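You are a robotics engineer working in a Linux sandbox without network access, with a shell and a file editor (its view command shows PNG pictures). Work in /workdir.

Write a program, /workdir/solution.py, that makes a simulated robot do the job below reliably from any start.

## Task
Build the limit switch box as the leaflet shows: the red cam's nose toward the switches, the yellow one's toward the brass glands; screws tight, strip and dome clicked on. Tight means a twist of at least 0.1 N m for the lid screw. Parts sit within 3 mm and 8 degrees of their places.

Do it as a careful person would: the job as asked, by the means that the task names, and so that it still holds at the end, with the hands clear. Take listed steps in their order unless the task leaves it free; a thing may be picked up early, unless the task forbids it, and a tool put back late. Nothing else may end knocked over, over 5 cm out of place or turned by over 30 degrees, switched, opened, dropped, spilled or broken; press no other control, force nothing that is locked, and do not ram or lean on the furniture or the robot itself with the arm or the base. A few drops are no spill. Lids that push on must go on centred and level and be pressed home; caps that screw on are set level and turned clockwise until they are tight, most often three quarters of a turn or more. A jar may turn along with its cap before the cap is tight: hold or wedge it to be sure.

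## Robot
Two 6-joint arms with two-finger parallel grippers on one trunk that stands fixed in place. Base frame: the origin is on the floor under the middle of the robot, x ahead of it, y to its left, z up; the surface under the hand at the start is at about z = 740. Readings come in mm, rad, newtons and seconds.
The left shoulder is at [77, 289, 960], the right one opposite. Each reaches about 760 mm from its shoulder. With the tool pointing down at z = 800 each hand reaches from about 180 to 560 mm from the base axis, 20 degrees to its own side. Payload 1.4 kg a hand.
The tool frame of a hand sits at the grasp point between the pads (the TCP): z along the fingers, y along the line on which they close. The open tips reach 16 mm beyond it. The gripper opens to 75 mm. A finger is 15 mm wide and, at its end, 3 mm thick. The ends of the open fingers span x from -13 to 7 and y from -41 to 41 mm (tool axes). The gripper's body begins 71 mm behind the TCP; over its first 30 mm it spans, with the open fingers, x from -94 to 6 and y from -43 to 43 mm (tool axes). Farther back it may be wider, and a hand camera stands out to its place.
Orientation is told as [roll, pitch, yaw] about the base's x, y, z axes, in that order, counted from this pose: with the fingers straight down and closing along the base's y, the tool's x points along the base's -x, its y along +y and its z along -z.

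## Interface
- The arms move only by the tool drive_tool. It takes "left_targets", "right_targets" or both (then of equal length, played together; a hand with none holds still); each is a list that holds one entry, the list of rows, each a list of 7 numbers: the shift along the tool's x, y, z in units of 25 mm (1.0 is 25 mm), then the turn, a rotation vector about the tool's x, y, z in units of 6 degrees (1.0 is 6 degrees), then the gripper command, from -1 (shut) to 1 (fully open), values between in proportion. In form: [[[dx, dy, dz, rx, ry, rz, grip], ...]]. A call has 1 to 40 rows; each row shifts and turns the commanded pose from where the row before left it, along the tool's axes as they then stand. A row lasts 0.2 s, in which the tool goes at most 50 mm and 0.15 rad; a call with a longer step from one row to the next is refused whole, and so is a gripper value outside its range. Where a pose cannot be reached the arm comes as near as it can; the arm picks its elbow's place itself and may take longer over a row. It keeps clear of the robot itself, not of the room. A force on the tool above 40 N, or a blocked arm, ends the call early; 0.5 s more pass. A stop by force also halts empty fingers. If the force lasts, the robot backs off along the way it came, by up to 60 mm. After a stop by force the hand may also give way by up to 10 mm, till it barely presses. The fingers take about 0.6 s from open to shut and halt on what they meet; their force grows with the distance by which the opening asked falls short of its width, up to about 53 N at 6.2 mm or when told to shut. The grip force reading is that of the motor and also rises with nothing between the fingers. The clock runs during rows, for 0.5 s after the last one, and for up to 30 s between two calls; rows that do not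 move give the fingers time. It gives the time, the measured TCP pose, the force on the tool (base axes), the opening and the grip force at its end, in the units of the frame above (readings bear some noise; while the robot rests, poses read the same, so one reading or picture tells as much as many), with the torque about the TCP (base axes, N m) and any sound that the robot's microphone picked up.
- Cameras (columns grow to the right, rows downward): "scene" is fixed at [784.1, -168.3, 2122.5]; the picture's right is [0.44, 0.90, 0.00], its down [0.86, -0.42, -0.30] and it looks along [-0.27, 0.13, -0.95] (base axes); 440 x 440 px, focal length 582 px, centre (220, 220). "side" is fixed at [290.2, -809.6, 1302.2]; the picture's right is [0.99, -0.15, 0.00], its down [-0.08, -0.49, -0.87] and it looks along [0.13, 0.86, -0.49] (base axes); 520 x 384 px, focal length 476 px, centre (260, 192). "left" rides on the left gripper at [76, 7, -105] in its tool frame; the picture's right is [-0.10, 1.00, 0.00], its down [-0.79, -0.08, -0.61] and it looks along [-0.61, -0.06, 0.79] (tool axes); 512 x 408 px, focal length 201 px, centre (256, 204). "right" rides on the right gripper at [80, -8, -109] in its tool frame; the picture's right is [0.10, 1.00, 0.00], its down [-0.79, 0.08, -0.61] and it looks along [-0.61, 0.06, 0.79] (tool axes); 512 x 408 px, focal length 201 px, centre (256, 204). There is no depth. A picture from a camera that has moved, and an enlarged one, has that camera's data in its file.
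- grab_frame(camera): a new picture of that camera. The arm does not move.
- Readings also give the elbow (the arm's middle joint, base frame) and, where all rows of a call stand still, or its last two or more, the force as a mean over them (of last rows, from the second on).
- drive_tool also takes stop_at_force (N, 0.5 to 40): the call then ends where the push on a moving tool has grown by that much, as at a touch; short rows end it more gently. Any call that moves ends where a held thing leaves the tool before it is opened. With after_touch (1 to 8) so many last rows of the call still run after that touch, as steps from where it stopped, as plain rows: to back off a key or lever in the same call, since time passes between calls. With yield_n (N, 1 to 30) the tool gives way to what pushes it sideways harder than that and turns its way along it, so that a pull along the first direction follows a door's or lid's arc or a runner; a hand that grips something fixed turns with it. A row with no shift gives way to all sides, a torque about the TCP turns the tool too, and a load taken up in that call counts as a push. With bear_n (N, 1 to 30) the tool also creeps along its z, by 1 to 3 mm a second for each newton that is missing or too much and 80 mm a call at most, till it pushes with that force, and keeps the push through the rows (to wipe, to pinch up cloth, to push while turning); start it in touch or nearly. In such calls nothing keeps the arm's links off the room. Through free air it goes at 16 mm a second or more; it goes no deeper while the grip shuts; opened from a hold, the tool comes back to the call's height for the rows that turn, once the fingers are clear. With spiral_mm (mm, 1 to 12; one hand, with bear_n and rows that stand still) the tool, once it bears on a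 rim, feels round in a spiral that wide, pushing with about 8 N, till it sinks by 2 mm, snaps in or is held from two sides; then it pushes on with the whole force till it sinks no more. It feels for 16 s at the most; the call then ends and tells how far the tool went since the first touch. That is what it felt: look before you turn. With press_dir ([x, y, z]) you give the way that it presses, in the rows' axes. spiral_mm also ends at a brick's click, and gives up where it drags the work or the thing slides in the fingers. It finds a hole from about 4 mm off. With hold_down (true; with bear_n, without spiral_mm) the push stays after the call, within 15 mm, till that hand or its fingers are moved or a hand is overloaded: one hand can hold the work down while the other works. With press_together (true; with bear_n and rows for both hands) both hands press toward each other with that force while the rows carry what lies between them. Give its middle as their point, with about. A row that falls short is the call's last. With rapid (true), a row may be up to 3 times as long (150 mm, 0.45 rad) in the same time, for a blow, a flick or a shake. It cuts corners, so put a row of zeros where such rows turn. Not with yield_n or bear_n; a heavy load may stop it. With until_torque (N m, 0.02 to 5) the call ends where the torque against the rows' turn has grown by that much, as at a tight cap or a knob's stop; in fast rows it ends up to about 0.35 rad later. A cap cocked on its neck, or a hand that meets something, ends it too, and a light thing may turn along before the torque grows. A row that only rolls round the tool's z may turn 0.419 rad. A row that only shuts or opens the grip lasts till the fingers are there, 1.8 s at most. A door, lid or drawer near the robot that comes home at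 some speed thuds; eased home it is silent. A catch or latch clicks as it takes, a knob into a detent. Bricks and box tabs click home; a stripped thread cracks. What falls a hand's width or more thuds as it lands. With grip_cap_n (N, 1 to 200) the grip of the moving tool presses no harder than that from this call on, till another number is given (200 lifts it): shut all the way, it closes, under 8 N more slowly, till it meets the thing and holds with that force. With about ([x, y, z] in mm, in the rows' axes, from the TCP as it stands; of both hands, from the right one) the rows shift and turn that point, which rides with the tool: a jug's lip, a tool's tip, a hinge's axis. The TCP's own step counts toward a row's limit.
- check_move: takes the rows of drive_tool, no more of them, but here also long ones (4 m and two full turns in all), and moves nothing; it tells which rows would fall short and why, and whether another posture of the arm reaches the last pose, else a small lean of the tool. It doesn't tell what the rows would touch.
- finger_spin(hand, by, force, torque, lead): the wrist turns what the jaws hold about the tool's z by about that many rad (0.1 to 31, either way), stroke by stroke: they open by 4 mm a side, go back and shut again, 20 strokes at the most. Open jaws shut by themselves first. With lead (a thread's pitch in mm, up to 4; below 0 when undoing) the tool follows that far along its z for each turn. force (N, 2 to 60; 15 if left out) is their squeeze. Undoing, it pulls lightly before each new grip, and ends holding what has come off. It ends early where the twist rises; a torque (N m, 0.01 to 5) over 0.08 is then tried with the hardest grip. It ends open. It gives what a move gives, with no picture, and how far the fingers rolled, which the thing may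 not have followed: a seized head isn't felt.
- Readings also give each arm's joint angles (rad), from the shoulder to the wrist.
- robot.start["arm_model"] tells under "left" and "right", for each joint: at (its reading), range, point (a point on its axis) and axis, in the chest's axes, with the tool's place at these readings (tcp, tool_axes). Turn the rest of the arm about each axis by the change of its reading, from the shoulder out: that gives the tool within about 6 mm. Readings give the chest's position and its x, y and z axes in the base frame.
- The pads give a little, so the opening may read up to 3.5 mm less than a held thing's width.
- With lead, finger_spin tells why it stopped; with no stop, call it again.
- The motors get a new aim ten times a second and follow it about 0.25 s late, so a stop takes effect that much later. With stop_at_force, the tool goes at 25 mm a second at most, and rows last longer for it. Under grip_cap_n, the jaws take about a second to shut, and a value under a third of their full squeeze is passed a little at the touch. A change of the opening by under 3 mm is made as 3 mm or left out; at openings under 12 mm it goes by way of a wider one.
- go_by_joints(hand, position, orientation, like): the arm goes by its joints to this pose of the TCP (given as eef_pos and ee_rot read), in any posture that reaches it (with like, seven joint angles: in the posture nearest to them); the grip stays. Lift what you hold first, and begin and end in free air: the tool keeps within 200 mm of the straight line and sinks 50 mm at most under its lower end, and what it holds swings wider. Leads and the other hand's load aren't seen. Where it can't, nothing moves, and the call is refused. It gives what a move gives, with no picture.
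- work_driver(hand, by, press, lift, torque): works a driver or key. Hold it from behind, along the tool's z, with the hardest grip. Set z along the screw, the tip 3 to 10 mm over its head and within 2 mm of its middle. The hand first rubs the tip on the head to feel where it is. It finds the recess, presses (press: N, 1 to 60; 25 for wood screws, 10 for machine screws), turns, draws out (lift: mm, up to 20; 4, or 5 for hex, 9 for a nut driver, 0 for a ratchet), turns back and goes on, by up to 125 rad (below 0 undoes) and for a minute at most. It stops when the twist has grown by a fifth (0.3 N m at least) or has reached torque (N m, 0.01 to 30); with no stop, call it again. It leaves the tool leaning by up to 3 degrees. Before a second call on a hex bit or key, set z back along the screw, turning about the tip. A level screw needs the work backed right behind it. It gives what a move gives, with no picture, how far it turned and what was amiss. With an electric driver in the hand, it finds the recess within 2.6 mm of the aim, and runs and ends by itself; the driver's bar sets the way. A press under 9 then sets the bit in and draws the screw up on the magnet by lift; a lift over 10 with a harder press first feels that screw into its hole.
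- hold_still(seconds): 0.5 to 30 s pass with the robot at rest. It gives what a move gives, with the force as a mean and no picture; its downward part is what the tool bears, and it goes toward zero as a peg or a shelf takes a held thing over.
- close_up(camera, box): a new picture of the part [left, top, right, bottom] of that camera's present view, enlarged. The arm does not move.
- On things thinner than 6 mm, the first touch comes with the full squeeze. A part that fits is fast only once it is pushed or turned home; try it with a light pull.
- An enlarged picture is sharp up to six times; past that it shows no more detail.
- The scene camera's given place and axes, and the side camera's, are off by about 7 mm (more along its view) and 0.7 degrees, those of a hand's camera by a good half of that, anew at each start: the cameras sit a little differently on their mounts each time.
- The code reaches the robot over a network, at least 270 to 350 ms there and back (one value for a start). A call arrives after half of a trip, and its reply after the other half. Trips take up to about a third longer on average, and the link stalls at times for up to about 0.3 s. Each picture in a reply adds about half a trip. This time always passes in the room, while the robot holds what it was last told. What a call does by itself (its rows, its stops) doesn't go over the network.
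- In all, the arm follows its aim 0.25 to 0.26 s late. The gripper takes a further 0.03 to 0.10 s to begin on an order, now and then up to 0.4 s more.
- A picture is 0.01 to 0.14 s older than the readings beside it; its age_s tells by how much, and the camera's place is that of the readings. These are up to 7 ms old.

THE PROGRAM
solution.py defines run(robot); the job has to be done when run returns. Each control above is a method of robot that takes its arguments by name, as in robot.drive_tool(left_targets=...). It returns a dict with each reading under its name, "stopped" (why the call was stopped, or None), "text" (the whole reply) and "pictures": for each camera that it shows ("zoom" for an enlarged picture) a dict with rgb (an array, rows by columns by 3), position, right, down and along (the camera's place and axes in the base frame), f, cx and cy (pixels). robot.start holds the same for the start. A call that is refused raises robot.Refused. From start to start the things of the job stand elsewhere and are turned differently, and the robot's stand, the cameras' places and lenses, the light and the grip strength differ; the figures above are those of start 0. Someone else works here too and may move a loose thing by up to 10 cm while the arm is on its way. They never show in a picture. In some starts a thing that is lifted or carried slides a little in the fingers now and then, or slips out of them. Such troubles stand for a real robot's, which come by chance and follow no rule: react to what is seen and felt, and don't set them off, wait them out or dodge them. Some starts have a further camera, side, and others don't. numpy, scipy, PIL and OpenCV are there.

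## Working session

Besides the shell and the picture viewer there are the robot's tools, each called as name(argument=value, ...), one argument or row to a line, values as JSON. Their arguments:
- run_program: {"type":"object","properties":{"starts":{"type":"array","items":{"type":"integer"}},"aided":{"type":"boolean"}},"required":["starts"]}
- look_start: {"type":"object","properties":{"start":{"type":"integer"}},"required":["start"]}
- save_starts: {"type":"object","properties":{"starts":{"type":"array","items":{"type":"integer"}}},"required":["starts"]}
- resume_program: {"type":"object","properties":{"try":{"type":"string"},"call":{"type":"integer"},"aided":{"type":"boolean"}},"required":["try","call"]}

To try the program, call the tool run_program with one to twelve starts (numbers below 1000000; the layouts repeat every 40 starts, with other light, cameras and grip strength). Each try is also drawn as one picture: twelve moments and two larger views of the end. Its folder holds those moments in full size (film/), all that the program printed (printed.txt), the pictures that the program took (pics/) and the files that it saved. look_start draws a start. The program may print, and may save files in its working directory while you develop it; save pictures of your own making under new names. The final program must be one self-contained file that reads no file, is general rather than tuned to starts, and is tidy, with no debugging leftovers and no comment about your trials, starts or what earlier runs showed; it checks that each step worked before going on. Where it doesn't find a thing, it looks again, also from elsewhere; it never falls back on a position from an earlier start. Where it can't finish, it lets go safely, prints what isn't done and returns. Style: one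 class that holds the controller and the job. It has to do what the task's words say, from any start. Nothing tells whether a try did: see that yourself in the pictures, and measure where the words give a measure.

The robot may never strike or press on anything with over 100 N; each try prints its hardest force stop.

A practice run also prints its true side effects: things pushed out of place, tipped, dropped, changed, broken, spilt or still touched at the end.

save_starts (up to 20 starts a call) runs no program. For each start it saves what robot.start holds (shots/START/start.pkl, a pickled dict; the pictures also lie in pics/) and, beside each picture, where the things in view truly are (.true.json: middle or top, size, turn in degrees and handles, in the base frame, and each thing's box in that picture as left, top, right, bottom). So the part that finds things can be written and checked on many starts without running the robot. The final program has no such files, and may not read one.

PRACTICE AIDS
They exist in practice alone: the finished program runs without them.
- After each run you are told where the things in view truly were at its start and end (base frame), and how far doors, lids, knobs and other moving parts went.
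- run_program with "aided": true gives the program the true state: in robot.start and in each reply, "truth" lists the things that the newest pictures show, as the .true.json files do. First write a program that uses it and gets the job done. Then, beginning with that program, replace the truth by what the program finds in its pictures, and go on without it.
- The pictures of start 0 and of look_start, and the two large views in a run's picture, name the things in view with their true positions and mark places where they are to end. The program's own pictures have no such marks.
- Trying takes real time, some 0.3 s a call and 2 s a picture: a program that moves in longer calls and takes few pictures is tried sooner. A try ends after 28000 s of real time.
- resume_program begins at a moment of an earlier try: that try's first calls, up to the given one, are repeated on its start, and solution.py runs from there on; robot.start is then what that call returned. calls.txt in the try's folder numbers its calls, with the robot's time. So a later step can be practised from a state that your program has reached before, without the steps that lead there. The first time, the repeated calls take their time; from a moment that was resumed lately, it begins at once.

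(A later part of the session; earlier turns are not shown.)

```bash
cd /workdir; cat src/c_search.py src/d_models.py src/d_steps.py
```

```text
# ---------------------------------------------------------------- searching a picture for a shape
# A colour is a range each of log(red / green), log(blue / green), and log brightness over the picture's median.

COLOURS = dict(table=((-0.07, 0.01), (-0.21, -0.11), (-0.7, 0.4)), plate=((-0.3, -0.14), (0.12, 0.33), (-1, 1)),
               blue=((-0.6, -0.15), (0.38, 1), (-2, 2)), red=((0.5, 3), (-0.3, 0.3), (-3, 3)),
               yellow=((-0.02, 0.35), (-3, -0.7), (-1, 2)), brass=((0.06, 0.3), (-0.8, -0.33), (-1, 1)),
               green=((-2, -0.35), (-0.9, -0.1), (-2, 2)), orange=((0.4, 1.2), (-2, -0.4), (-1, 1)),
               white=((-0.06, 0.06), (-0.07, 0.06), (0.2, 3)), grey=((-0.06, 0.04), (-0.06, 0.07), (-1, 1)),
               black=((-0.08, 0.06), (-0.05, 0.13), (-3, -0.35)), glass=((-0.14, -0.08), (-0.05, 0.05), (-0.3, 0.5)))


def looking_at(view, point, radius, scale):
    """The view as a camera aimed at the point would give it, with scale pixels to the mm there."""
    eye, axes = view['camera'][:3, 3], view['camera'][:3, :3]
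    R = swing(axes[:, 2], point - eye) @ axes
    f, half = scale * np.linalg.norm(point - eye), int(radius * scale)
    lens = lambda focal, c: np.array([[focal, 0, c[0]], [0, focal, c[1]], [0, 0, 1]])
    warp = lens(view['f'], view['centre']) @ axes.T @ R @ np.linalg.inv(lens(f, (half, half)))
    frame, flags = (2 * half + 1,) * 2, cv2.INTER_LINEAR | cv2.WARP_INVERSE_MAP
    rgb = cv2.GaussianBlur(view['rgb'], (0, 0), max(0.35 * view['f'] / f, 0.3))
    rgb = cv2.warpPerspective(rgb, warp, frame, flags=flags, borderMode=cv2.BORDER_REPLICATE)
    aimed = make_view(dict(rgb=rgb, f=f, cx=half + 0.5, cy=half + 0.5), pose(R, eye))
    shown = cv2.warpPerspective(np.ones(view['rgb'].shape[:2], np.float32), warp, frame, flags=flags)
    return dict(aimed, blockers=view['blockers'], tint=view['tint'], shown=shown)


def edge_maps(view):
    """For eight directions, how clearly an edge with that normal runs near each pixel."""
    grey = view['image'].mean(2, keepdims=True)
    layers = np.dstack([grey, 1.2 * (view['image'] - grey)])
    gx, gy = (cv2.Sobel(layers, cv2.CV_32F, *order) / 4 for order in ((1, 0), (0, 1)))
    xx, xy, yy = (gx * gx).sum(2), (gx * gy).sum(2), (gy * gy).sum(2)
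    maps = []
    for a in np.arange(8) * np.pi / 8:
        across = float(np.cos(a) ** 2) * xx + float(np.sin(2 * a)) * xy + float(np.sin(a) ** 2) * yy
        clear = np.maximum(across - 6 * (xx + yy - across), 0)
        near = cv2.blur(cv2.dilate(clear / (clear + 0.12 ** 2), np.ones((3, 3))), (3, 3)) * view['shown']
        maps.append(near - 0.6 * cv2.blur(near, (17, 17)))
    return maps


def likeness(view, colour):
    """How well each pixel has this colour, from 0 to 1."""
    if 'hues' not in view:
        red, green, blue = cv2.split(cv2.GaussianBlur(view['image'], (0, 0), 0.8))
        view['hues'] = red - green - view['tint'][0], blue - green - view['tint'][1], green - view['tint'][2]
    off = 0
    for hue, (low, high), soft in zip(view['hues'], COLOURS[colour], (0.03, 0.03, 0.08)):
        off = off + (np.maximum(np.maximum(low - hue, hue - high), 0) / (soft + 0.15 * min(abs(low), abs(high)))) ** 2
    return np.exp(-0.5 * off)


def search(model, guesses, view, reach, keep=5):
    """Slides the model at each guessed pose over the picture, up to reach mm; gives the best poses."""
    middle = model['point'].mean(0)
    radius = np.linalg.norm(model['point'] - middle, axis=1).max()
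    scale = 34 / radius
    centre = np.mean([apply(X, middle) for X in guesses], 0)
    aimed = looking_at(view, centre, reach + 1.7 * radius, scale)
    span, eye = int(reach * scale), view['camera'][:3, 3]
    colours, paint = np.unique(model['colour'], return_inverse=True)
    maps = np.array(edge_maps(aimed) + [likeness(aimed, colour) * aimed['shown'] for colour in colours], np.float32)
    windows = np.lib.stride_tricks.sliding_window_view(maps, (2 * span + 1,) * 2, (1, 2))
    found = []
    for X in guesses:
        index = visible_edges(model, X, aimed, 110)[0]
        if len(index) < 10:
            continue
        points = apply(X, model['point'][index])
        pixels = project(aimed, points)
        along = project(aimed, points + 0.1 * model['tangent'][index] @ X[:3, :3].T) - pixels
        layer = np.round(np.arctan2(along[:, 0], -along[:, 1]) * 8 / np.pi).astype(int) % 8
        spots = visible_spots(model, X, aimed, 40)
        pixels = np.vstack([pixels, project(aimed, apply(X, model['spot'][spots]))])
        u, v = np.clip(np.round(pixels).astype(int) - span, 0, windows.shape[1] - 1).T
        weight = np.r_[model['weight'][index] / model['weight'][index].sum(), np.full(len(spots), 0.4) / max(len(spots), 1)]
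        score = np.tensordot(weight.astype(np.float32), windows[np.r_[layer, 8 + paint[spots]], v, u], 1)
        shift = np.array(np.unravel_index(score.argmax(), score.shape))[::-1] - span
        here = apply(X, middle)
        there = eye + unit(rays(aimed, project(aimed, here) + shift)) * np.linalg.norm(here - eye)
        found.append((score.max(), pose(at=eye) @ pose(swing(here - eye, there - eye)) @ pose(at=-eye) @ X))
    best = []
    for _, X in sorted(found, key=lambda pair: -pair[0]):
        if all(np.abs(gap(X, Y) / ([0.15 * radius] * 3 + [0.25] * 3)).max() > 1 for Y in best):
            best.append(X)
            if len(best) == keep:
                break
    return best


def best_fit(model, guesses, views, reach, fine=0.2, prior=None, hops=8):
    """The best fit from several guesses. It is then jolted, in case it has caught on neighbouring edges."""
    def rough(X, far):
        X, score, H = fit_pose(model, X, views, far, 2.5 * fine, prior, 200)
        strain = gap(X, prior[0]) @ prior[1] @ gap(X, prior[0]) if prior else 0
        return X, score - 0.004 * strain, H

    X, score, H = max((rough(X, reach) for X in guesses), key=lambda fit: fit[1])
    dice = np.random.default_rng(0)
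    levers = np.r_[1, 1, 1, np.full(3, np.sqrt(np.var(model['point'], 0).sum()))]
    for hop in range(hops if score > 0 else 0):
        firm, ways = np.linalg.eigh(H / np.outer(levers, levers))
        jolt = ways @ (dice.normal(size=6) / np.sqrt(firm / firm[-1] + 0.04)) / levers * reach / 5
        X, score, H = max((X, score, H), rough(nudged(X, jolt), reach * 0.6), key=lambda fit: fit[1])
    return fit_pose(model, X, views, 5 * fine, fine, prior)


def visible_spots(model, X, view, limit=200):
    """Indices of the model's coloured spots that the view shows."""
    eye = apply(inverse(X), view['camera'][:3, 3])
    index = np.flatnonzero((unit(eye - model['spot']) * model['facing']).sum(1) > 0.2)
    index = index[in_frame(view, project(view, apply(X, model['spot'][index])))]
    index = index[::len(index) // (2 * limit) + 1]
    faces = np.vstack([model['faces'], apply(inverse(X), view['blockers'])])
    return index[~hidden(model['spot'][index], faces, eye)]


def colour_match(model, X, view):
    """The share of the model's visible spots that have their colour in the view."""
    index = visible_spots(model, X, view)
    u, v = np.round(project(view, apply(X, model['spot'][index]))).astype(int).T
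    colours = model['colour'][index]
    return sum(likeness(view, colour)[v, u][colours == colour].sum() for colour in set(colours)) / max(len(index), 1)


# ---------------------------------------------------------------- what things look like
# Each thing stands upright on z = 0 in its own frame. The base's frame has the shaft on its z axis,
# the pins toward -x and the glands toward -y.

def base_bodies():
    body = lambda z: (rect(62.1, 44.1, corner=12.3), z)
    lip = lambda z: (rect(57.5, 39.4, corner=8.4), z)
    hollow = lambda z: (rect(55, 36.9, corner=5.6), z)
    bodies = [prism(rect(70, 40, corner=5), 0.5, 3.5, weight=0.5),
              loft(body(31), body(47.6), lip(47.6), lip(51.3), (rect(55.3, 37.2, corner=7), 52.6),
                   hollow(52.6), hollow(35.7), colour='grey'),
              prism(rect(9.5, 15.8, -33), 35.7, 39), turned((9, 35.7), (9, 39.5), colour='brass'),
              loft((rect(4, 4), 39.5), (rect(4, 4), 109.2), (rect(2.83, 2.83), 113)),
              loft((rect(10.4, 28.3, 35), 35.7), (rect(10.4, 28.3, 35), 43.3), (rect(9, 26.3, 35), 43.3),
                   (rect(7.5, 24.5, 35), 42), (rect(7.5, 24.5, 35), 39))]
    for s in BOTH:
        bodies += [prism(rect(12.75, 11, s * 74.75, corner=5), 36, 47.06), mark(ring(2.86, s * 78), 47.06),
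                   turned((1.44, 39), (1.44, 68.5), (0.64, 70), x=-35, y=s * 9.5, n=12),
                   prism(ring(6.5, n=6)[:, ::-1][::-1], 44.1, 49.1, colour='brass', at=pose(rot_x(90), [s * 24, 0, 38.5]))]
    return bodies


def switch_bodies():
    return [prism(rect(8, 14, 2), 0.6, 9.4, colour='blue'),
            turned((2.24, 2.5), (2.24, 7.5), x=15.15, y=9, n=16, colour='grey'),
            prism(rect(1, 2, 11, -2), 3.2, 6.8, colour='red'),
            prism(np.array([(10, -12), (10.5, -12), (14.3, 7.2), (13.8, 7.2)]), 2.5, 7.5),
            *[prism(rect(2.5, 2.36, -8.5, y), 4.8, 5.2, colour='brass') for y in (-9, 0, 9)],
            *[mark(ring(1.85, 0, s * 9.5, 16), 5, at=pose(rot_x(turn), [0, 0, 5])) for s in BOTH for turn in (0, 180)]]


def spacer_bodies():
    return [loft((rect(5.4, 13.4), 0), (rect(6, 14), 0.6), (rect(6, 14), 5.4), (rect(5.4, 13.4), 6), colour='white'),
            *[mark(ring(2.86, 0, s * 9.5, 16), 3, at=pose(rot_x(turn), [0, 0, 3]), weight=2.0)
              for s in BOTH for turn in (0, 180)]]


NOSE = np.array([(8, -7.6), (16.05, -4.03), (17.2, -0.1), (17.2, 0.1), (16.05, 4.03), (8, 7.6)])


def cam_bodies(colour):
    return [turned((11.5, 0.45), (11.5, 15.55), colour=colour), prism(NOSE, 0.55, 15.45, colour=colour),
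            *[mark(rect(4.25, 4.25), 7.75, at=pose(rot_x(turn), [0, 0, 8])) for turn in (0, 180)]]


def strip_bodies():
    places = 8 * (np.arange(6) - 2.5)
    return [loft((rect(6, 23), 0), (rect(7, 24), 1), (rect(7, 24), 14.8), (rect(6, 23), 16), colour='green'),
            *[mark(ring(2.39, 0, y, 16), 16.05, 'grey') for y in places],
            *[mark(rect(2.4, 2, -9.55, y), 7, 'black', at=pose(rot_z(turn) @ rot_y(90))) for y in places for turn in (0, 180)]]


def lid_bodies():
    bodies = [prism(rect(62.2, 44.2, corner=12.6), 0, 40.5, colour='black'),
              turned((28, 43), (27, 53), n=48), turned((21.8, 53), (21.8, 56), (21, 57), (20, 57), (20, 53.1), n=48),
              mark(ring(6), 53.1), mark(rect(28.3, 10, 0, 21), 44.5, 'white', at=pose(rot_x(90)), weight=2.0)]
    for s in BOTH:
        bodies += [prism(rect(13.8, 11, s * 73.8, corner=5.2), 0.3, 5.15), mark(ring(3, s * 78), 5.15, weight=2.0)]
    return bodies


def screw_bodies():
    return [turned((2.05, 0), (2.9, 1.4), (2.9, 14.9), (5.5, 14.9), (5.5, 17.9), (4.66, 18.7), (4.25, 19),
                   n=24, colour='grey'), mark(ring(2.9, n=16), 19)]


def drum_bodies():
    arc = ring(1, n=48)[np.arange(-6, 7)]
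    return [turned((19, 0.3), (19, 22), n=48, colour='yellow'), mark(rect(17, 3.45), 24.1, 'black', weight=2.0),
            *[prism(s * np.r_[19.15 * arc, 18 * arc[::-1]], 4.8, 20.6, colour='red') for s in BOTH]]


def dome_bodies():
    return [turned((24.5, 0), (24.5, 2.5), n=48) | dict(clear=True),
            turned((24.45, 2.5), (24.4, 27.1), n=48, colour='glass') | dict(clear=True)]


def plate_bodies(half_x, half_y):
    return [prism(rect(half_x, half_y, corner=5), 0, 8, colour='plate'),
            *[mark(ring(3.7, a * (half_x - 7), b * (half_y - 7), 12), 9.5, weight=2.0) for a in BOTH for b in BOTH]]


def finger_bodies(opening):
    """The two fingers in the tool's frame."""
    levels = [(-72, 5.1, 4.8, 21.9, -43.3), (-33.4, 5.9, 1.8, 7.4, -10.2), (-7.6, 6.5, 0, 2.4, 15), (-6.6, 5.5, 0, 2, 16)]
    return [loft(*[(rect((front - back) / 2, (outer - inner) / 2, (front + back) / 2, s * (opening + outer + inner) / 2), z)
                   for back, front, inner, outer, z in levels]) for s in BOTH]


UPRIGHT = np.eye(3)


def grip(centre, width, headings=(90,), rise=0, cost=0.0):
    """Ways to pinch a part: the point between the pads, the line on which they close, its width there, and a cost."""
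    return [(np.array(centre, float), rot_z(turn) @ rot_y(-rise) @ [1, 0, 0], width, cost) for turn in headings]


def cam_grips():
    grips = grip((2, 0, 8), 16, [0], 90, 1)
    for turn, z in itertools.product((90, 76, -76, 63, -63, 24, -24, 0), (8, 12, 4)):
        line = rot_z(turn)[:, 0]
        nose = max((NOSE @ line[:2]).max() - 11.5, 0)
        grips += grip(line * nose / 2 + z * UP, round(23 + nose), [turn], cost=0.15 * nose + 0.05 * abs(z - 8))
    return grips


def spins(count):
    return [pose(rot_z(360 * k / count)) for k in range(count)]


def kind(colour, bodies, spacing, blocks, rests=(UPRIGHT,), twins=spins(1), grips=(), squeeze=30,
         likes=(), telling=None, least=0.7):
    """What is known of a kind of thing.

    rests are the ways it may lie, the usual one first; twins are the poses in which it is the same as
    it is; squeeze is the force to hold it with. likes are the turns after which it looks much the same,
    unless seen along the telling axis; least is the quality that a fit must have to be believed.
    """
    return dict(colour=colour, bodies=bodies, spacing=spacing, blocks=np.array(blocks, float), rests=rests,
                twins=np.array(twins), grips=list(grips), squeeze=squeeze, likes=[UPRIGHT, *likes], telling=telling, least=least)


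def flips(height, twins):
    return twins + [twin @ pose(rot_x(180), height * UP) for twin in twins]


ALL_ROUND = range(0, 180, 15)
PLATES = ('rib plate', 'tube plate')
RIBS, TUBES = (-40, 15, 70), (35, 75)
KINDS = {
    'base': kind('grey', base_bodies(), 1.5, [
        block(70, 44, 0, 36, corner=5), block(4, 4, 36, 113), block(10.4, 28.3, 36, 43.3, 35), block(32, 4, 31, 46, 0, -46),
        *[part for s in BOTH for part in (block(3.5, 40, 36, 52.6, s * 58.5), block(58, 3.5, 36, 52.6, 0, s * 40.5),
                                          block(13, 11, 36, 47, s * 74.5, corner=5), post(1.5, 36, 70, -35, s * 9.5))]]),
    'leaflet': kind('white', [prism(rect(153, 209, 153), -3, 0, colour='white', at=pose(rot_y(-59), 1.5 * UP))], 5,
                    [block(104 - 0.3 * z, 214, 0, z + 20, 96 + 0.3 * z) for z in range(0, 260, 20)]),
    'driver': kind('orange', [prism(rect(20, 20, corner=6), 120, 224, colour='orange'), prism(rect(35, 53), 0, 69.5, colour='plate')],
                   2.5, [block(37, 55, 0, 72), block(30, 26, 0, 232, -3, corner=12)], twins=spins(2)),
    'rib plate': kind('plate', plate_bodies(82.5, 107) + [prism(rect(13, 5, -50, y), 8, 14, weight=3.0) for y in RIBS], 2.5,
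                      [block(82.5, 107, 0, 8, corner=5), *[block(13, 5, 8, 14, -50, y) for y in RIBS]]),
    'tube plate': kind('plate', plate_bodies(110, 106) + [body for y in TUBES for body in (
        turned((6.5, 8), (6.5, 25), x=-70, y=y, n=16, weight=4.0), mark(ring(3.3, -70, y, 12), 25, weight=6.0))], 2.5,
                       [block(110, 106, 0, 8, corner=5), *[post(7, 8, 26, -70, y) for y in TUBES]]),
    'lid': kind('black', lid_bodies(), 1.5,
                [block(62.2, 44.2, 0, 43, corner=12.6), block(87.6, 11, 0, 5.2, corner=5), post(27.5, 43, 53), post(21.8, 53, 57)],
                grips=grip((0, 0, 48.5), 55, ALL_ROUND), squeeze=200, likes=[rot_z(180)], telling=(0, 1, 0)),
    'drum': kind('yellow', drum_bodies(), 0.8, [post(19, 0, 24)], [UPRIGHT, rot_x(180), rot_x(90), rot_y(90)], spins(2),
                 grip((0, 0, 13), 38, ALL_ROUND)),
    'dome': kind('glass', dome_bodies(), 0.8, [post(24.5, 0, 30)], [UPRIGHT, rot_x(90)], spins(24),
                 grip((0, 0, 15), 49), squeeze=20, likes=[rot_z(k) @ rot_x(18) for k in (0, 120, 240)], least=0.65),
    **{f'{colour} cam': kind(colour, cam_bodies(colour), 0.6, [post(11.5, 0, 16), block(9, 6, 0, 16, 8.2, corner=4)],
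                             [UPRIGHT, rot_x(90) @ rot_z(-24)], flips(16, spins(1)), cam_grips())
       for colour in ('red', 'yellow')},
    'strip': kind('green', strip_bodies(), 0.6, [block(7, 24, 0, 16)], [UPRIGHT, rot_y(90), rot_x(180)], spins(2),
                  grip((0, 0, 10.5), 14, [0]) + grip((0, 0, 10.5), 48) + grip((0, 0, 8), 48),
                  likes=[rot_y(turn) for turn in (90, 180, 270)]),
    'switch': kind('blue', switch_bodies(), 0.5, [block(8, 14, 0, 10, 2), block(14, 11.5, 2.5, 7.5, 3.3)],
                   [UPRIGHT, rot_x(180), rot_x(90), rot_x(-90)],
                   grips=grip((1, 0, 5), 28) + grip((1, 0, 7.5), 28, cost=0.5) + grip((5, 0, 5.5), 28, cost=0.5)
                   + grip((-2, 0, 5.5), 28, cost=0.5) + grip((2, 0, 5), 10, [0], 90, 1)),
    'spacer': kind('white', spacer_bodies(), 0.5, [block(6, 14, 0, 6)], [UPRIGHT, rot_y(90), rot_x(90)], flips(6, spins(2)),
                   [way for z in (3.7, 2.3) for way in grip((0, 0, z), 28) + grip((0, 0, z), 12, [0], cost=1)]),
    'screw': kind('grey', screw_bodies(), 0.35, [post(2.9, 0, 15), post(5.5, 15, 19)], [rot_y(78), rot_x(180)], spins(24),
                  grip((0, 0, 16.5), 11) + grip((0, 0, 8), 5.8, cost=1), least=0.65),
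}


@functools.cache
def model_of(name):
    model = shape(KINDS[name]['bodies'], KINDS[name]['spacing'])
    middle = (model['point'].min(0) + model['point'].max(0)) / 2
    radius, spacing = np.linalg.norm(model['point'] - middle, axis=1).max(), KINDS[name]['spacing']
    return dict(model, middle=middle, radius=radius, spacing=spacing, fine=max(0.2, 0.25 * spacing))


@functools.cache
def fingers_at(opening):
    return shape(finger_bodies(opening), 0.7)


@functools.lru_cache(2)
def box_model(parts):
    """The base with these parts on it, each told by its kind and the 16 numbers of its seat."""
    bodies = [placed(body, np.reshape(seat, (4, 4))) for name, *seat in parts for body in KINDS[name]['bodies']]
    return shape(KINDS['base']['bodies'] + bodies, 1.2)


# ---------------------------------------------------------------- the leaflet

def stage(kind_, at, turn=0, entry=0, clear=0, click=False):
    """A part's seat in the base's frame. entry is how far above it the part first meets its guides,
    clear is how far above it the part is free of the box."""
    return dict(kind=kind_, seat=pose(rot_z(turn), at), entry=entry, clear=max(entry, clear), click=click)


STEPS = {
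    'lower switch': stage('switch', (-35, 0, 40), entry=30),
    'spacer': stage('spacer', (-35, 0, 50), entry=20),
    'upper switch': stage('switch', (-35, 0, 56), entry=14),
    'red cam': stage('red cam', (0, 0, 40), 180, entry=73),
    'yellow cam': stage('yellow cam', (0, 0, 56), -90, entry=57),
    'strip': stage('strip', (35, 0, 39), entry=4.3, clear=14, click=True),
    'lid': stage('lid', (0, 0, 47), entry=22, clear=66),
    'first screw': stage('screw', (78, 0, 45), entry=7.3),
    'second screw': stage('screw', (-78, 0, 45), entry=7.3),
    'drum': stage('drum', (0, 0, 100.5), entry=12.5),
    'dome': stage('dome', (0, 0, 100), entry=24.5, click=True),
}
```

```bash
cd /workdir; cat src/e_space.py src/e_tfind.py
```

```text
# ---------------------------------------------------------------- keeping clear
# An obstacle is a pose and its blocks. What moves is a set of balls: rows of centre and radius.

WIDE = 75.0     # the gripper's full opening
FAR = 40.0      # clearances are told up to this
MARGIN = 20.0   # the clearance kept on longer moves
HOVER = 72.0    # how far above a part on the table such a move ends
REGRIP = 4.0    # the cost of putting a part down to take it anew
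PAD_POINTS = [(0, 6), (0, 4), (0, 2), (3, 4), (3.5, 2.5), (-3, 4)]     # across the pad, and from its end
PARKED = np.array([1.1, 0.1, 1.45, 1.4, 0, 0])
ANYTHING = np.array([block(400, 900, 700, 1020, x=830), block(400, 900, 700, 880, x=500)])
LOW_THINGS = np.array([block(400, 900, 700, 788, x=500), *[block(200, 200, 700, 870, 890, s * 640) for s in BOTH]])
TRUNK = np.array([block(125, 440, 785, 855, x=38), post(50, 855, 1700, x=-35),
                  *[post(55, 855, 1010, 60, s * 289) for s in BOTH]])


def distance(blocks, points):
    """Signed distance from each point to the nearest of the blocks."""
    def beyond(a, b):
        return np.hypot(np.maximum(a, 0), np.maximum(b, 0)) + np.minimum(np.maximum(a, b), 0)

    d = np.abs(points[..., None, :] - blocks[:, :3]) - blocks[:, 3:6]
    return beyond(beyond(d[..., 0], d[..., 1]) - blocks[:, 6], d[..., 2]).min(-1)


def bounds(blocks):
    half = blocks[:, 3:6] + blocks[:, 6:] * [1, 1, 0]
    return (blocks[:, :3] - half).min(0), (blocks[:, :3] + half).max(0)


def clearance(balls, obstacles, floor=TABLE):
    """For each set of balls, the least gap to the floor and the obstacles."""
    centres, radii = balls[..., :3], balls[..., 3]
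    room = np.minimum((centres[..., 2] - radii).min(1) - floor, FAR)
    low_end, high_end = centres - radii[..., None] - FAR, centres + radii[..., None] + FAR
    for X, blocks in obstacles:
        low, high = bounds(blocks)
        middle, half = apply(X, (low + high) / 2), np.abs(X[:3, :3]) @ (high - low) / 2
        sets, which = np.nonzero(low_end[..., 2] < middle[2] + half[2])
        near = ((low_end[sets, which] < middle + half) & (high_end[sets, which] > middle - half)).all(1)
        sets, which = sets[near], which[near]
        np.minimum.at(room, sets, distance(blocks, apply(inverse(X), centres[sets, which])) - radii[sets, which])
    return room


def between(balls, others):
    """For each set of balls, the least gap to the other balls."""
    apart = np.linalg.norm(balls[..., :, None, :3] - others[..., None, :, :3], axis=-1)
    return (apart - balls[..., :, None, 3] - others[..., None, :, 3]).min((-1, -2))


def carried(X, balls):
    """Balls that ride on each of the poses X."""
    centres = balls[:, :3] @ np.swapaxes(X[..., :3, :3], -1, -2) + X[..., None, :3, 3]
    return np.concatenate([centres, np.broadcast_to(balls[:, 3:], centres.shape[:-1] + (1,))], -1)


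def filling(blocks):
    """Balls that roughly fill the blocks."""
    balls = []
    for row in blocks:
        half = row[3:6] + row[6] * np.array([1, 1, 0])
        radius = np.clip(half.min(), 4, 16)
        steps = [np.linspace(-h, h, int(np.ceil(h / radius)) + 1) for h in np.maximum(half - radius, 0)]
        centres = np.stack(np.meshgrid(*steps), -1).reshape(-1, 3) + row[:3]
        balls.append(np.c_[centres, np.full(len(centres), radius)])
    return np.vstack(balls)


GRIPPER = np.array([*[(x, y, -82, 17) for x in (-80, -56, -32, -8) for y in (-30, 0, 30)],
                    (-87, 0, -100, 28), (20, 0, -122, 18), (50, 0, -120, 18), (85, 0, -115, 32),
                    *[(-44, 0, z, 38) for z in (-110, -140, -170)]], float)


@functools.lru_cache(64)
def hand_balls(opening):
    """The hand in the tool's frame; the last ones are the gripper's body and the camera."""
    balls = []
    for z, back, inner, outer, count in [(14.8, -7.8, 0, 2.4, 4), (11, -11, 0, 3.2, 5), (6, -16, 0.4, 4.2, 5),
                                         (0, -22, 1, 5.4, 6), (-8, -32, 1.6, 7.4, 7), (-18, -44, 1, 12, 5),
                                         (-30, -60, 1, 18, 5), (-45, -94, 2, 25, 5), (-60, -94, 0, 26, 5)]:
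        radius = (outer - inner) / 2
        balls += [(x, s * (opening + outer + inner) / 2, z, radius)
                  for x in np.linspace(back + radius, 6.5 - radius, count) for s in BOTH]
    return np.vstack([balls, GRIPPER])


@functools.cache
def holds(name):
    """The ways to hold a kind of part: the tool's poses in the part's frame, the part's width there, and a cost."""
    ways = []
    for centre, line, width, cost in KINDS[name]['grips']:
        across = unit(cross(line, UP if abs(line[2]) < 0.9 else np.array([1.0, 0, 0])))
        for side, turn, (aside, depth) in itertools.product(BOTH, range(0, 360, 15), PAD_POINTS):
            along = rot(line * np.radians(turn)) @ across
            R = np.c_[cross(side * line, along), side * line, along]
            ways.append((pose(R, centre - R @ [aside, 0, 16 - depth]), width,
                         cost + 0.04 * (6 - depth) ** 2 + 0.02 * aside ** 2))
    tools, widths, costs = (np.array(column) for column in zip(*ways))
    balls = np.array([carried(tool, hand_balls(width + 3)) for tool, width in zip(tools, widths)])
    fits = clearance(balls, [(np.eye(4), KINDS[name]['blocks'])], -np.inf) > 0.2
    return tools[fits], widths[fits], costs[fits]


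def way_out(tools):
    """The way that is nearest to straight up for each tool, with the fingers moving in their own plane."""
    return unit(UP - tools[..., 2:3, 1] * tools[..., :3, 1])


def link_balls(arm, q):
    """Tool poses for the true joint angles q, and balls round upper arm, forearm and wrist."""
    X, chain = forward(arm, q)
    shoulder, elbow, pitch, wrist = np.moveaxis(chain, -2, 0)
    motor = (axis_turns(2, q[..., 0]) @ axis_turns(1, q[..., 1:4].sum(-1) - np.pi))[..., :, 0]
    centres = [shoulder + t * (elbow - shoulder) for t in (0.5, 0.75, 1)]
    centres += [elbow + t * (pitch - elbow) for t in (0.2, 0.4, 0.6, 0.8, 1)] + [wrist + 35 * motor, wrist + 70 * motor]
    radii = np.broadcast_to(np.array([45, 45, 55, 45, 40, 40, 40, 50, 45, 45])[:, None], q.shape[:-1] + (10, 1))
    return X, np.concatenate([np.stack(centres, -2), radii], -1)


def shortest_way(nodes, length, is_free):
    """The shortest chain of free straight steps from the first node to the second, or None."""
    cost, checked = length(nodes[:, None] - nodes) + 20, set()
    for _ in range(150):
        before = dijkstra(cost, indices=0, return_predecessors=True)[1]
        if before[1] < 0:
            break
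        way = [1]
        while way[-1]:
            way.append(before[way[-1]])
        for a, b in zip(way, way[1:]):
            if (a, b) not in checked and not is_free(nodes[a], nodes[b]):
                cost[a, b] = cost[b, a] = np.inf
                break
            checked.add((a, b))
        else:
            return nodes[way[::-1]]
    return None


# ---------------------------------------------------------------- finding things on the table

SMALL = 50.0     # things of a lesser radius may lie any way up


def table_tint(view):
    """How far this camera's picture of the table is off the table's usual colour."""
    red, green, blue = view['image'].reshape(-1, 3).T
    off = np.c_[red - green, blue - green] - np.mean(COLOURS['table'][:2], 1)
    tint = np.zeros(2)
    for spread_ in (0.1, 0.06, 0.04):
        weight = np.exp(-0.5 * (((off - tint) / [spread_, 1.5 * spread_]) ** 2).sum(1)) * (green > np.median(green) - 0.3)
        tint = weight @ off / (weight.sum() + 1e-3 * len(weight))
    return tint


def resting(name, R, place):
    """The pose of a thing that lies on the table turned by R, with its middle over this place."""
    model = model_of(name)
    return pose(R, [*(place - R @ model['middle'])[:2], TABLE - (model['point'] @ R[2]).min()])


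def leads(name, view, centre, reach):
    """Places within reach of the centre where the view shows a patch of this kind's colour and size."""
    model, colour = model_of(name), KINDS[name]['colour']
    spots = apply(resting(name, KINDS[name]['rests'][0], centre), model['spot'][model['colour'] == colour])
    extent = np.sqrt(np.var(spots, 0).sum())
    pitch = extent / 5
    steps = np.arange(-reach - 3 * extent, reach + 3 * extent, pitch)
    grid = np.stack(np.broadcast_arrays(*np.meshgrid(centre[0] + steps, centre[1] + steps), spots[:, 2].mean() + 6), -1)
    blur = 0.4 * pitch * view['f'] / np.linalg.norm(centre - view['camera'][:3, 3])

    def level(like):
        return cv2.remap(cv2.GaussianBlur(like, (0, 0), blur), project(view, grid).astype(np.float32), None, cv2.INTER_LINEAR)

    like = level(likeness(view, colour))
    heat = cv2.GaussianBlur(like, (0, 0), 2.5) - 0.8 * cv2.GaussianBlur(like, (0, 0), 7)
    if model['radius'] < SMALL:
        band = np.abs(np.hypot(*np.mgrid[-12:13, -12:13]) - 10) < 2
        ground = level(np.maximum(likeness(view, 'table'), likeness(view, 'plate')))
        heat *= cv2.filter2D(ground, -1, band / band.sum()) ** 3
    peak = (heat == cv2.dilate(heat, np.ones((9, 9)))) & (heat > 0.04) & (np.abs(grid - centre)[..., :2].max(-1) < reach)
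    return list(zip(heat[peak], grid[peak]))


def judge(name, X, views):
    """How well a pose fits the views.

    First its quality, about 1 for a good fit: the share of its edges and colours that are found.
    Then its evidence, for choosing between poses of one thing: how much of the pictures it explains.
    """
    model, marks = model_of(name), []
    for view in views:
        match = match_edges(model, X, view, 3 * model['fine'], 250)
        if match:
            points = apply(X, model['point'][match['index']])
            found = edge_errors(match, points, 1.5 * model['fine'])[3]
            along = model['tangent'][match['index']] @ X[:3, :3].T
            length = match['weight'] * np.linalg.norm(cross(along, unit(points - view['camera'][:3, 3])), axis=1)
            length *= model['spacing'] * match['stride'] / (10 * model['radius'])
            shown = in_sight(view, apply(X, model['point'][::len(model['point']) // 60])).mean()
            colours = 0.3 * colour_match(model, X, view)
            marks.append((found @ length / length.sum() + colours, (found - 0.4) @ length + colours * shown, shown))
    if not marks:
        return 0.0, -1.0
    quality, evidence, shown = np.array(marks).T
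    return quality @ shown / (shown.sum() + 1e-6) * min(1.0, 0.4 + shown.max()), evidence.sum() / len(views)


def recognise(name, view, place, reach):
    """The best fit in one view of a thing that lies about this place: its evidence and pose."""
    model, best = model_of(name), (-1.0, None)
    small = model['radius'] < SMALL
    for number, rest in enumerate(KINDS[name]['rests']):
        round_ = len(KINDS[name]['twins']) > 4 and abs(rest[2, 2]) > 0.99
        guesses = [resting(name, rot_z(turn) @ rest, place) for turn in range(0, 1 if round_ else 360, 15 if small else 10)]
        level = apply(guesses[0], model['middle'])[2]
        for X in search(model, guesses, view, reach, 3 if small else 6):
            R = rot_z(heading(X @ pose(rest.T))) @ rest
            X = resting(name, R, on_level(view, project(view, apply(X, model['middle'])), level))
            prior = X, firmness([30, 30, 6], [12, 12, 30] if small else [2, 2, 20])
            X = fit_pose(model, X, [view], 0.2 * model['radius'], 2 * model['fine'], prior, 150)[0]
            best = max(best, (judge(name, X, [view])[1] - 0.04 * (number > 0), X), key=lambda fit: fit[0])
    return best


def sweep(name, views, taken):
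    """Finds a large flat thing that stands about square to the robot: its colour ends at its outline."""
    rim, pitch = shape(KINDS[name]['bodies'][:1], 20)['point'], 8
    inward = 14 * unit(rim.mean(0) - rim)
    grid = np.stack(np.meshgrid(np.arange(100.0, 1050, pitch), np.arange(-750.0, 750, pitch), TABLE), -1)[:, :, 0]
    likes = [cv2.GaussianBlur(likeness(view, KINDS[name]['colour']), (0, 0), 2) - 0.5 for view in views]
    free = ~taken(grid.reshape(-1, 3) + 4 * UP).reshape(grid.shape[:2])

    @functools.cache
    def mosaic(height):
        seen = np.array([cv2.remap(like, project(view, grid + height * UP).astype(np.float32), None, cv2.INTER_LINEAR)
                         for like, view in zip(likes, views)])
        return seen.sum(0) / np.maximum((seen != 0).sum(0), 1)

    def total(points):
        return sum(np.roll(mosaic(10 * round(z / 10)), (-round(y / pitch), -round(x / pitch)), (0, 1)) for x, y, z in points)

    turns = [rot_z(turn) for turn in range(-24, 25, 4)]
    scores = np.array([(total((rim + inward) @ R.T) - total((rim - inward) @ R.T)) * free for R in turns]) / len(rim)
    turn, row, column = np.unravel_index(scores.argmax(), scores.shape)
    X = pose(turns[turn], grid[row, column])
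    return scores.max(), fit_pose(model_of(name), X, views, 12, 2, (X, firmness([10, 10, 1], [0.3, 0.3, 3])), 150)[0]


def track(model, X, firm, view, reach):
    """Finds a thing anew in a view, within reach mm of where it was. Returns its pose, score and firmness."""
    guesses = [X] + search(model, [X], view, reach, 1)
    X, score, H = best_fit(model, guesses, [view], min(reach, 0.2 * model['radius']), model['fine'], (X, firm), 4)
    return X, score, firm + H / 4


def identify(name, X, views):
    """Which way a thing lies, about where X puts it. Returns the quality, pose and firmness of the best fit."""
    model, fits = model_of(name), []
    place, about_middle = apply(X, model['middle']), pose(at=model['middle'])
    guesses = [X] + [recognise(name, view, place, 0.5 * model['radius'] + 8)[1] for view in views]
    guesses = [Y @ about_middle @ pose(turn) @ inverse(about_middle)
               for Y in guesses if Y is not None for turn in KINDS[name]['likes']]
    for number, Y in enumerate(guesses):
        if all(size(gap(Y @ twin, earlier), 40) > 8 for earlier in guesses[:number] for twin in KINDS[name]['twins']):
            firm, marks = firmness(6, 15), []
            for view in (*views, views[0]):
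                Y, _, firm = track(model, Y, loosened(firm, 1.5, 0.7), view, 9)
                marks.append(judge(name, Y, [view]))
            quality, evidence = np.array(marks[1:]).T
            fits.append((evidence.mean() - 0.03 * (Y[2, 2] < 0.7), quality.min(), Y, firm))
    return max(fits, key=lambda fit: fit[0])[1:]
```

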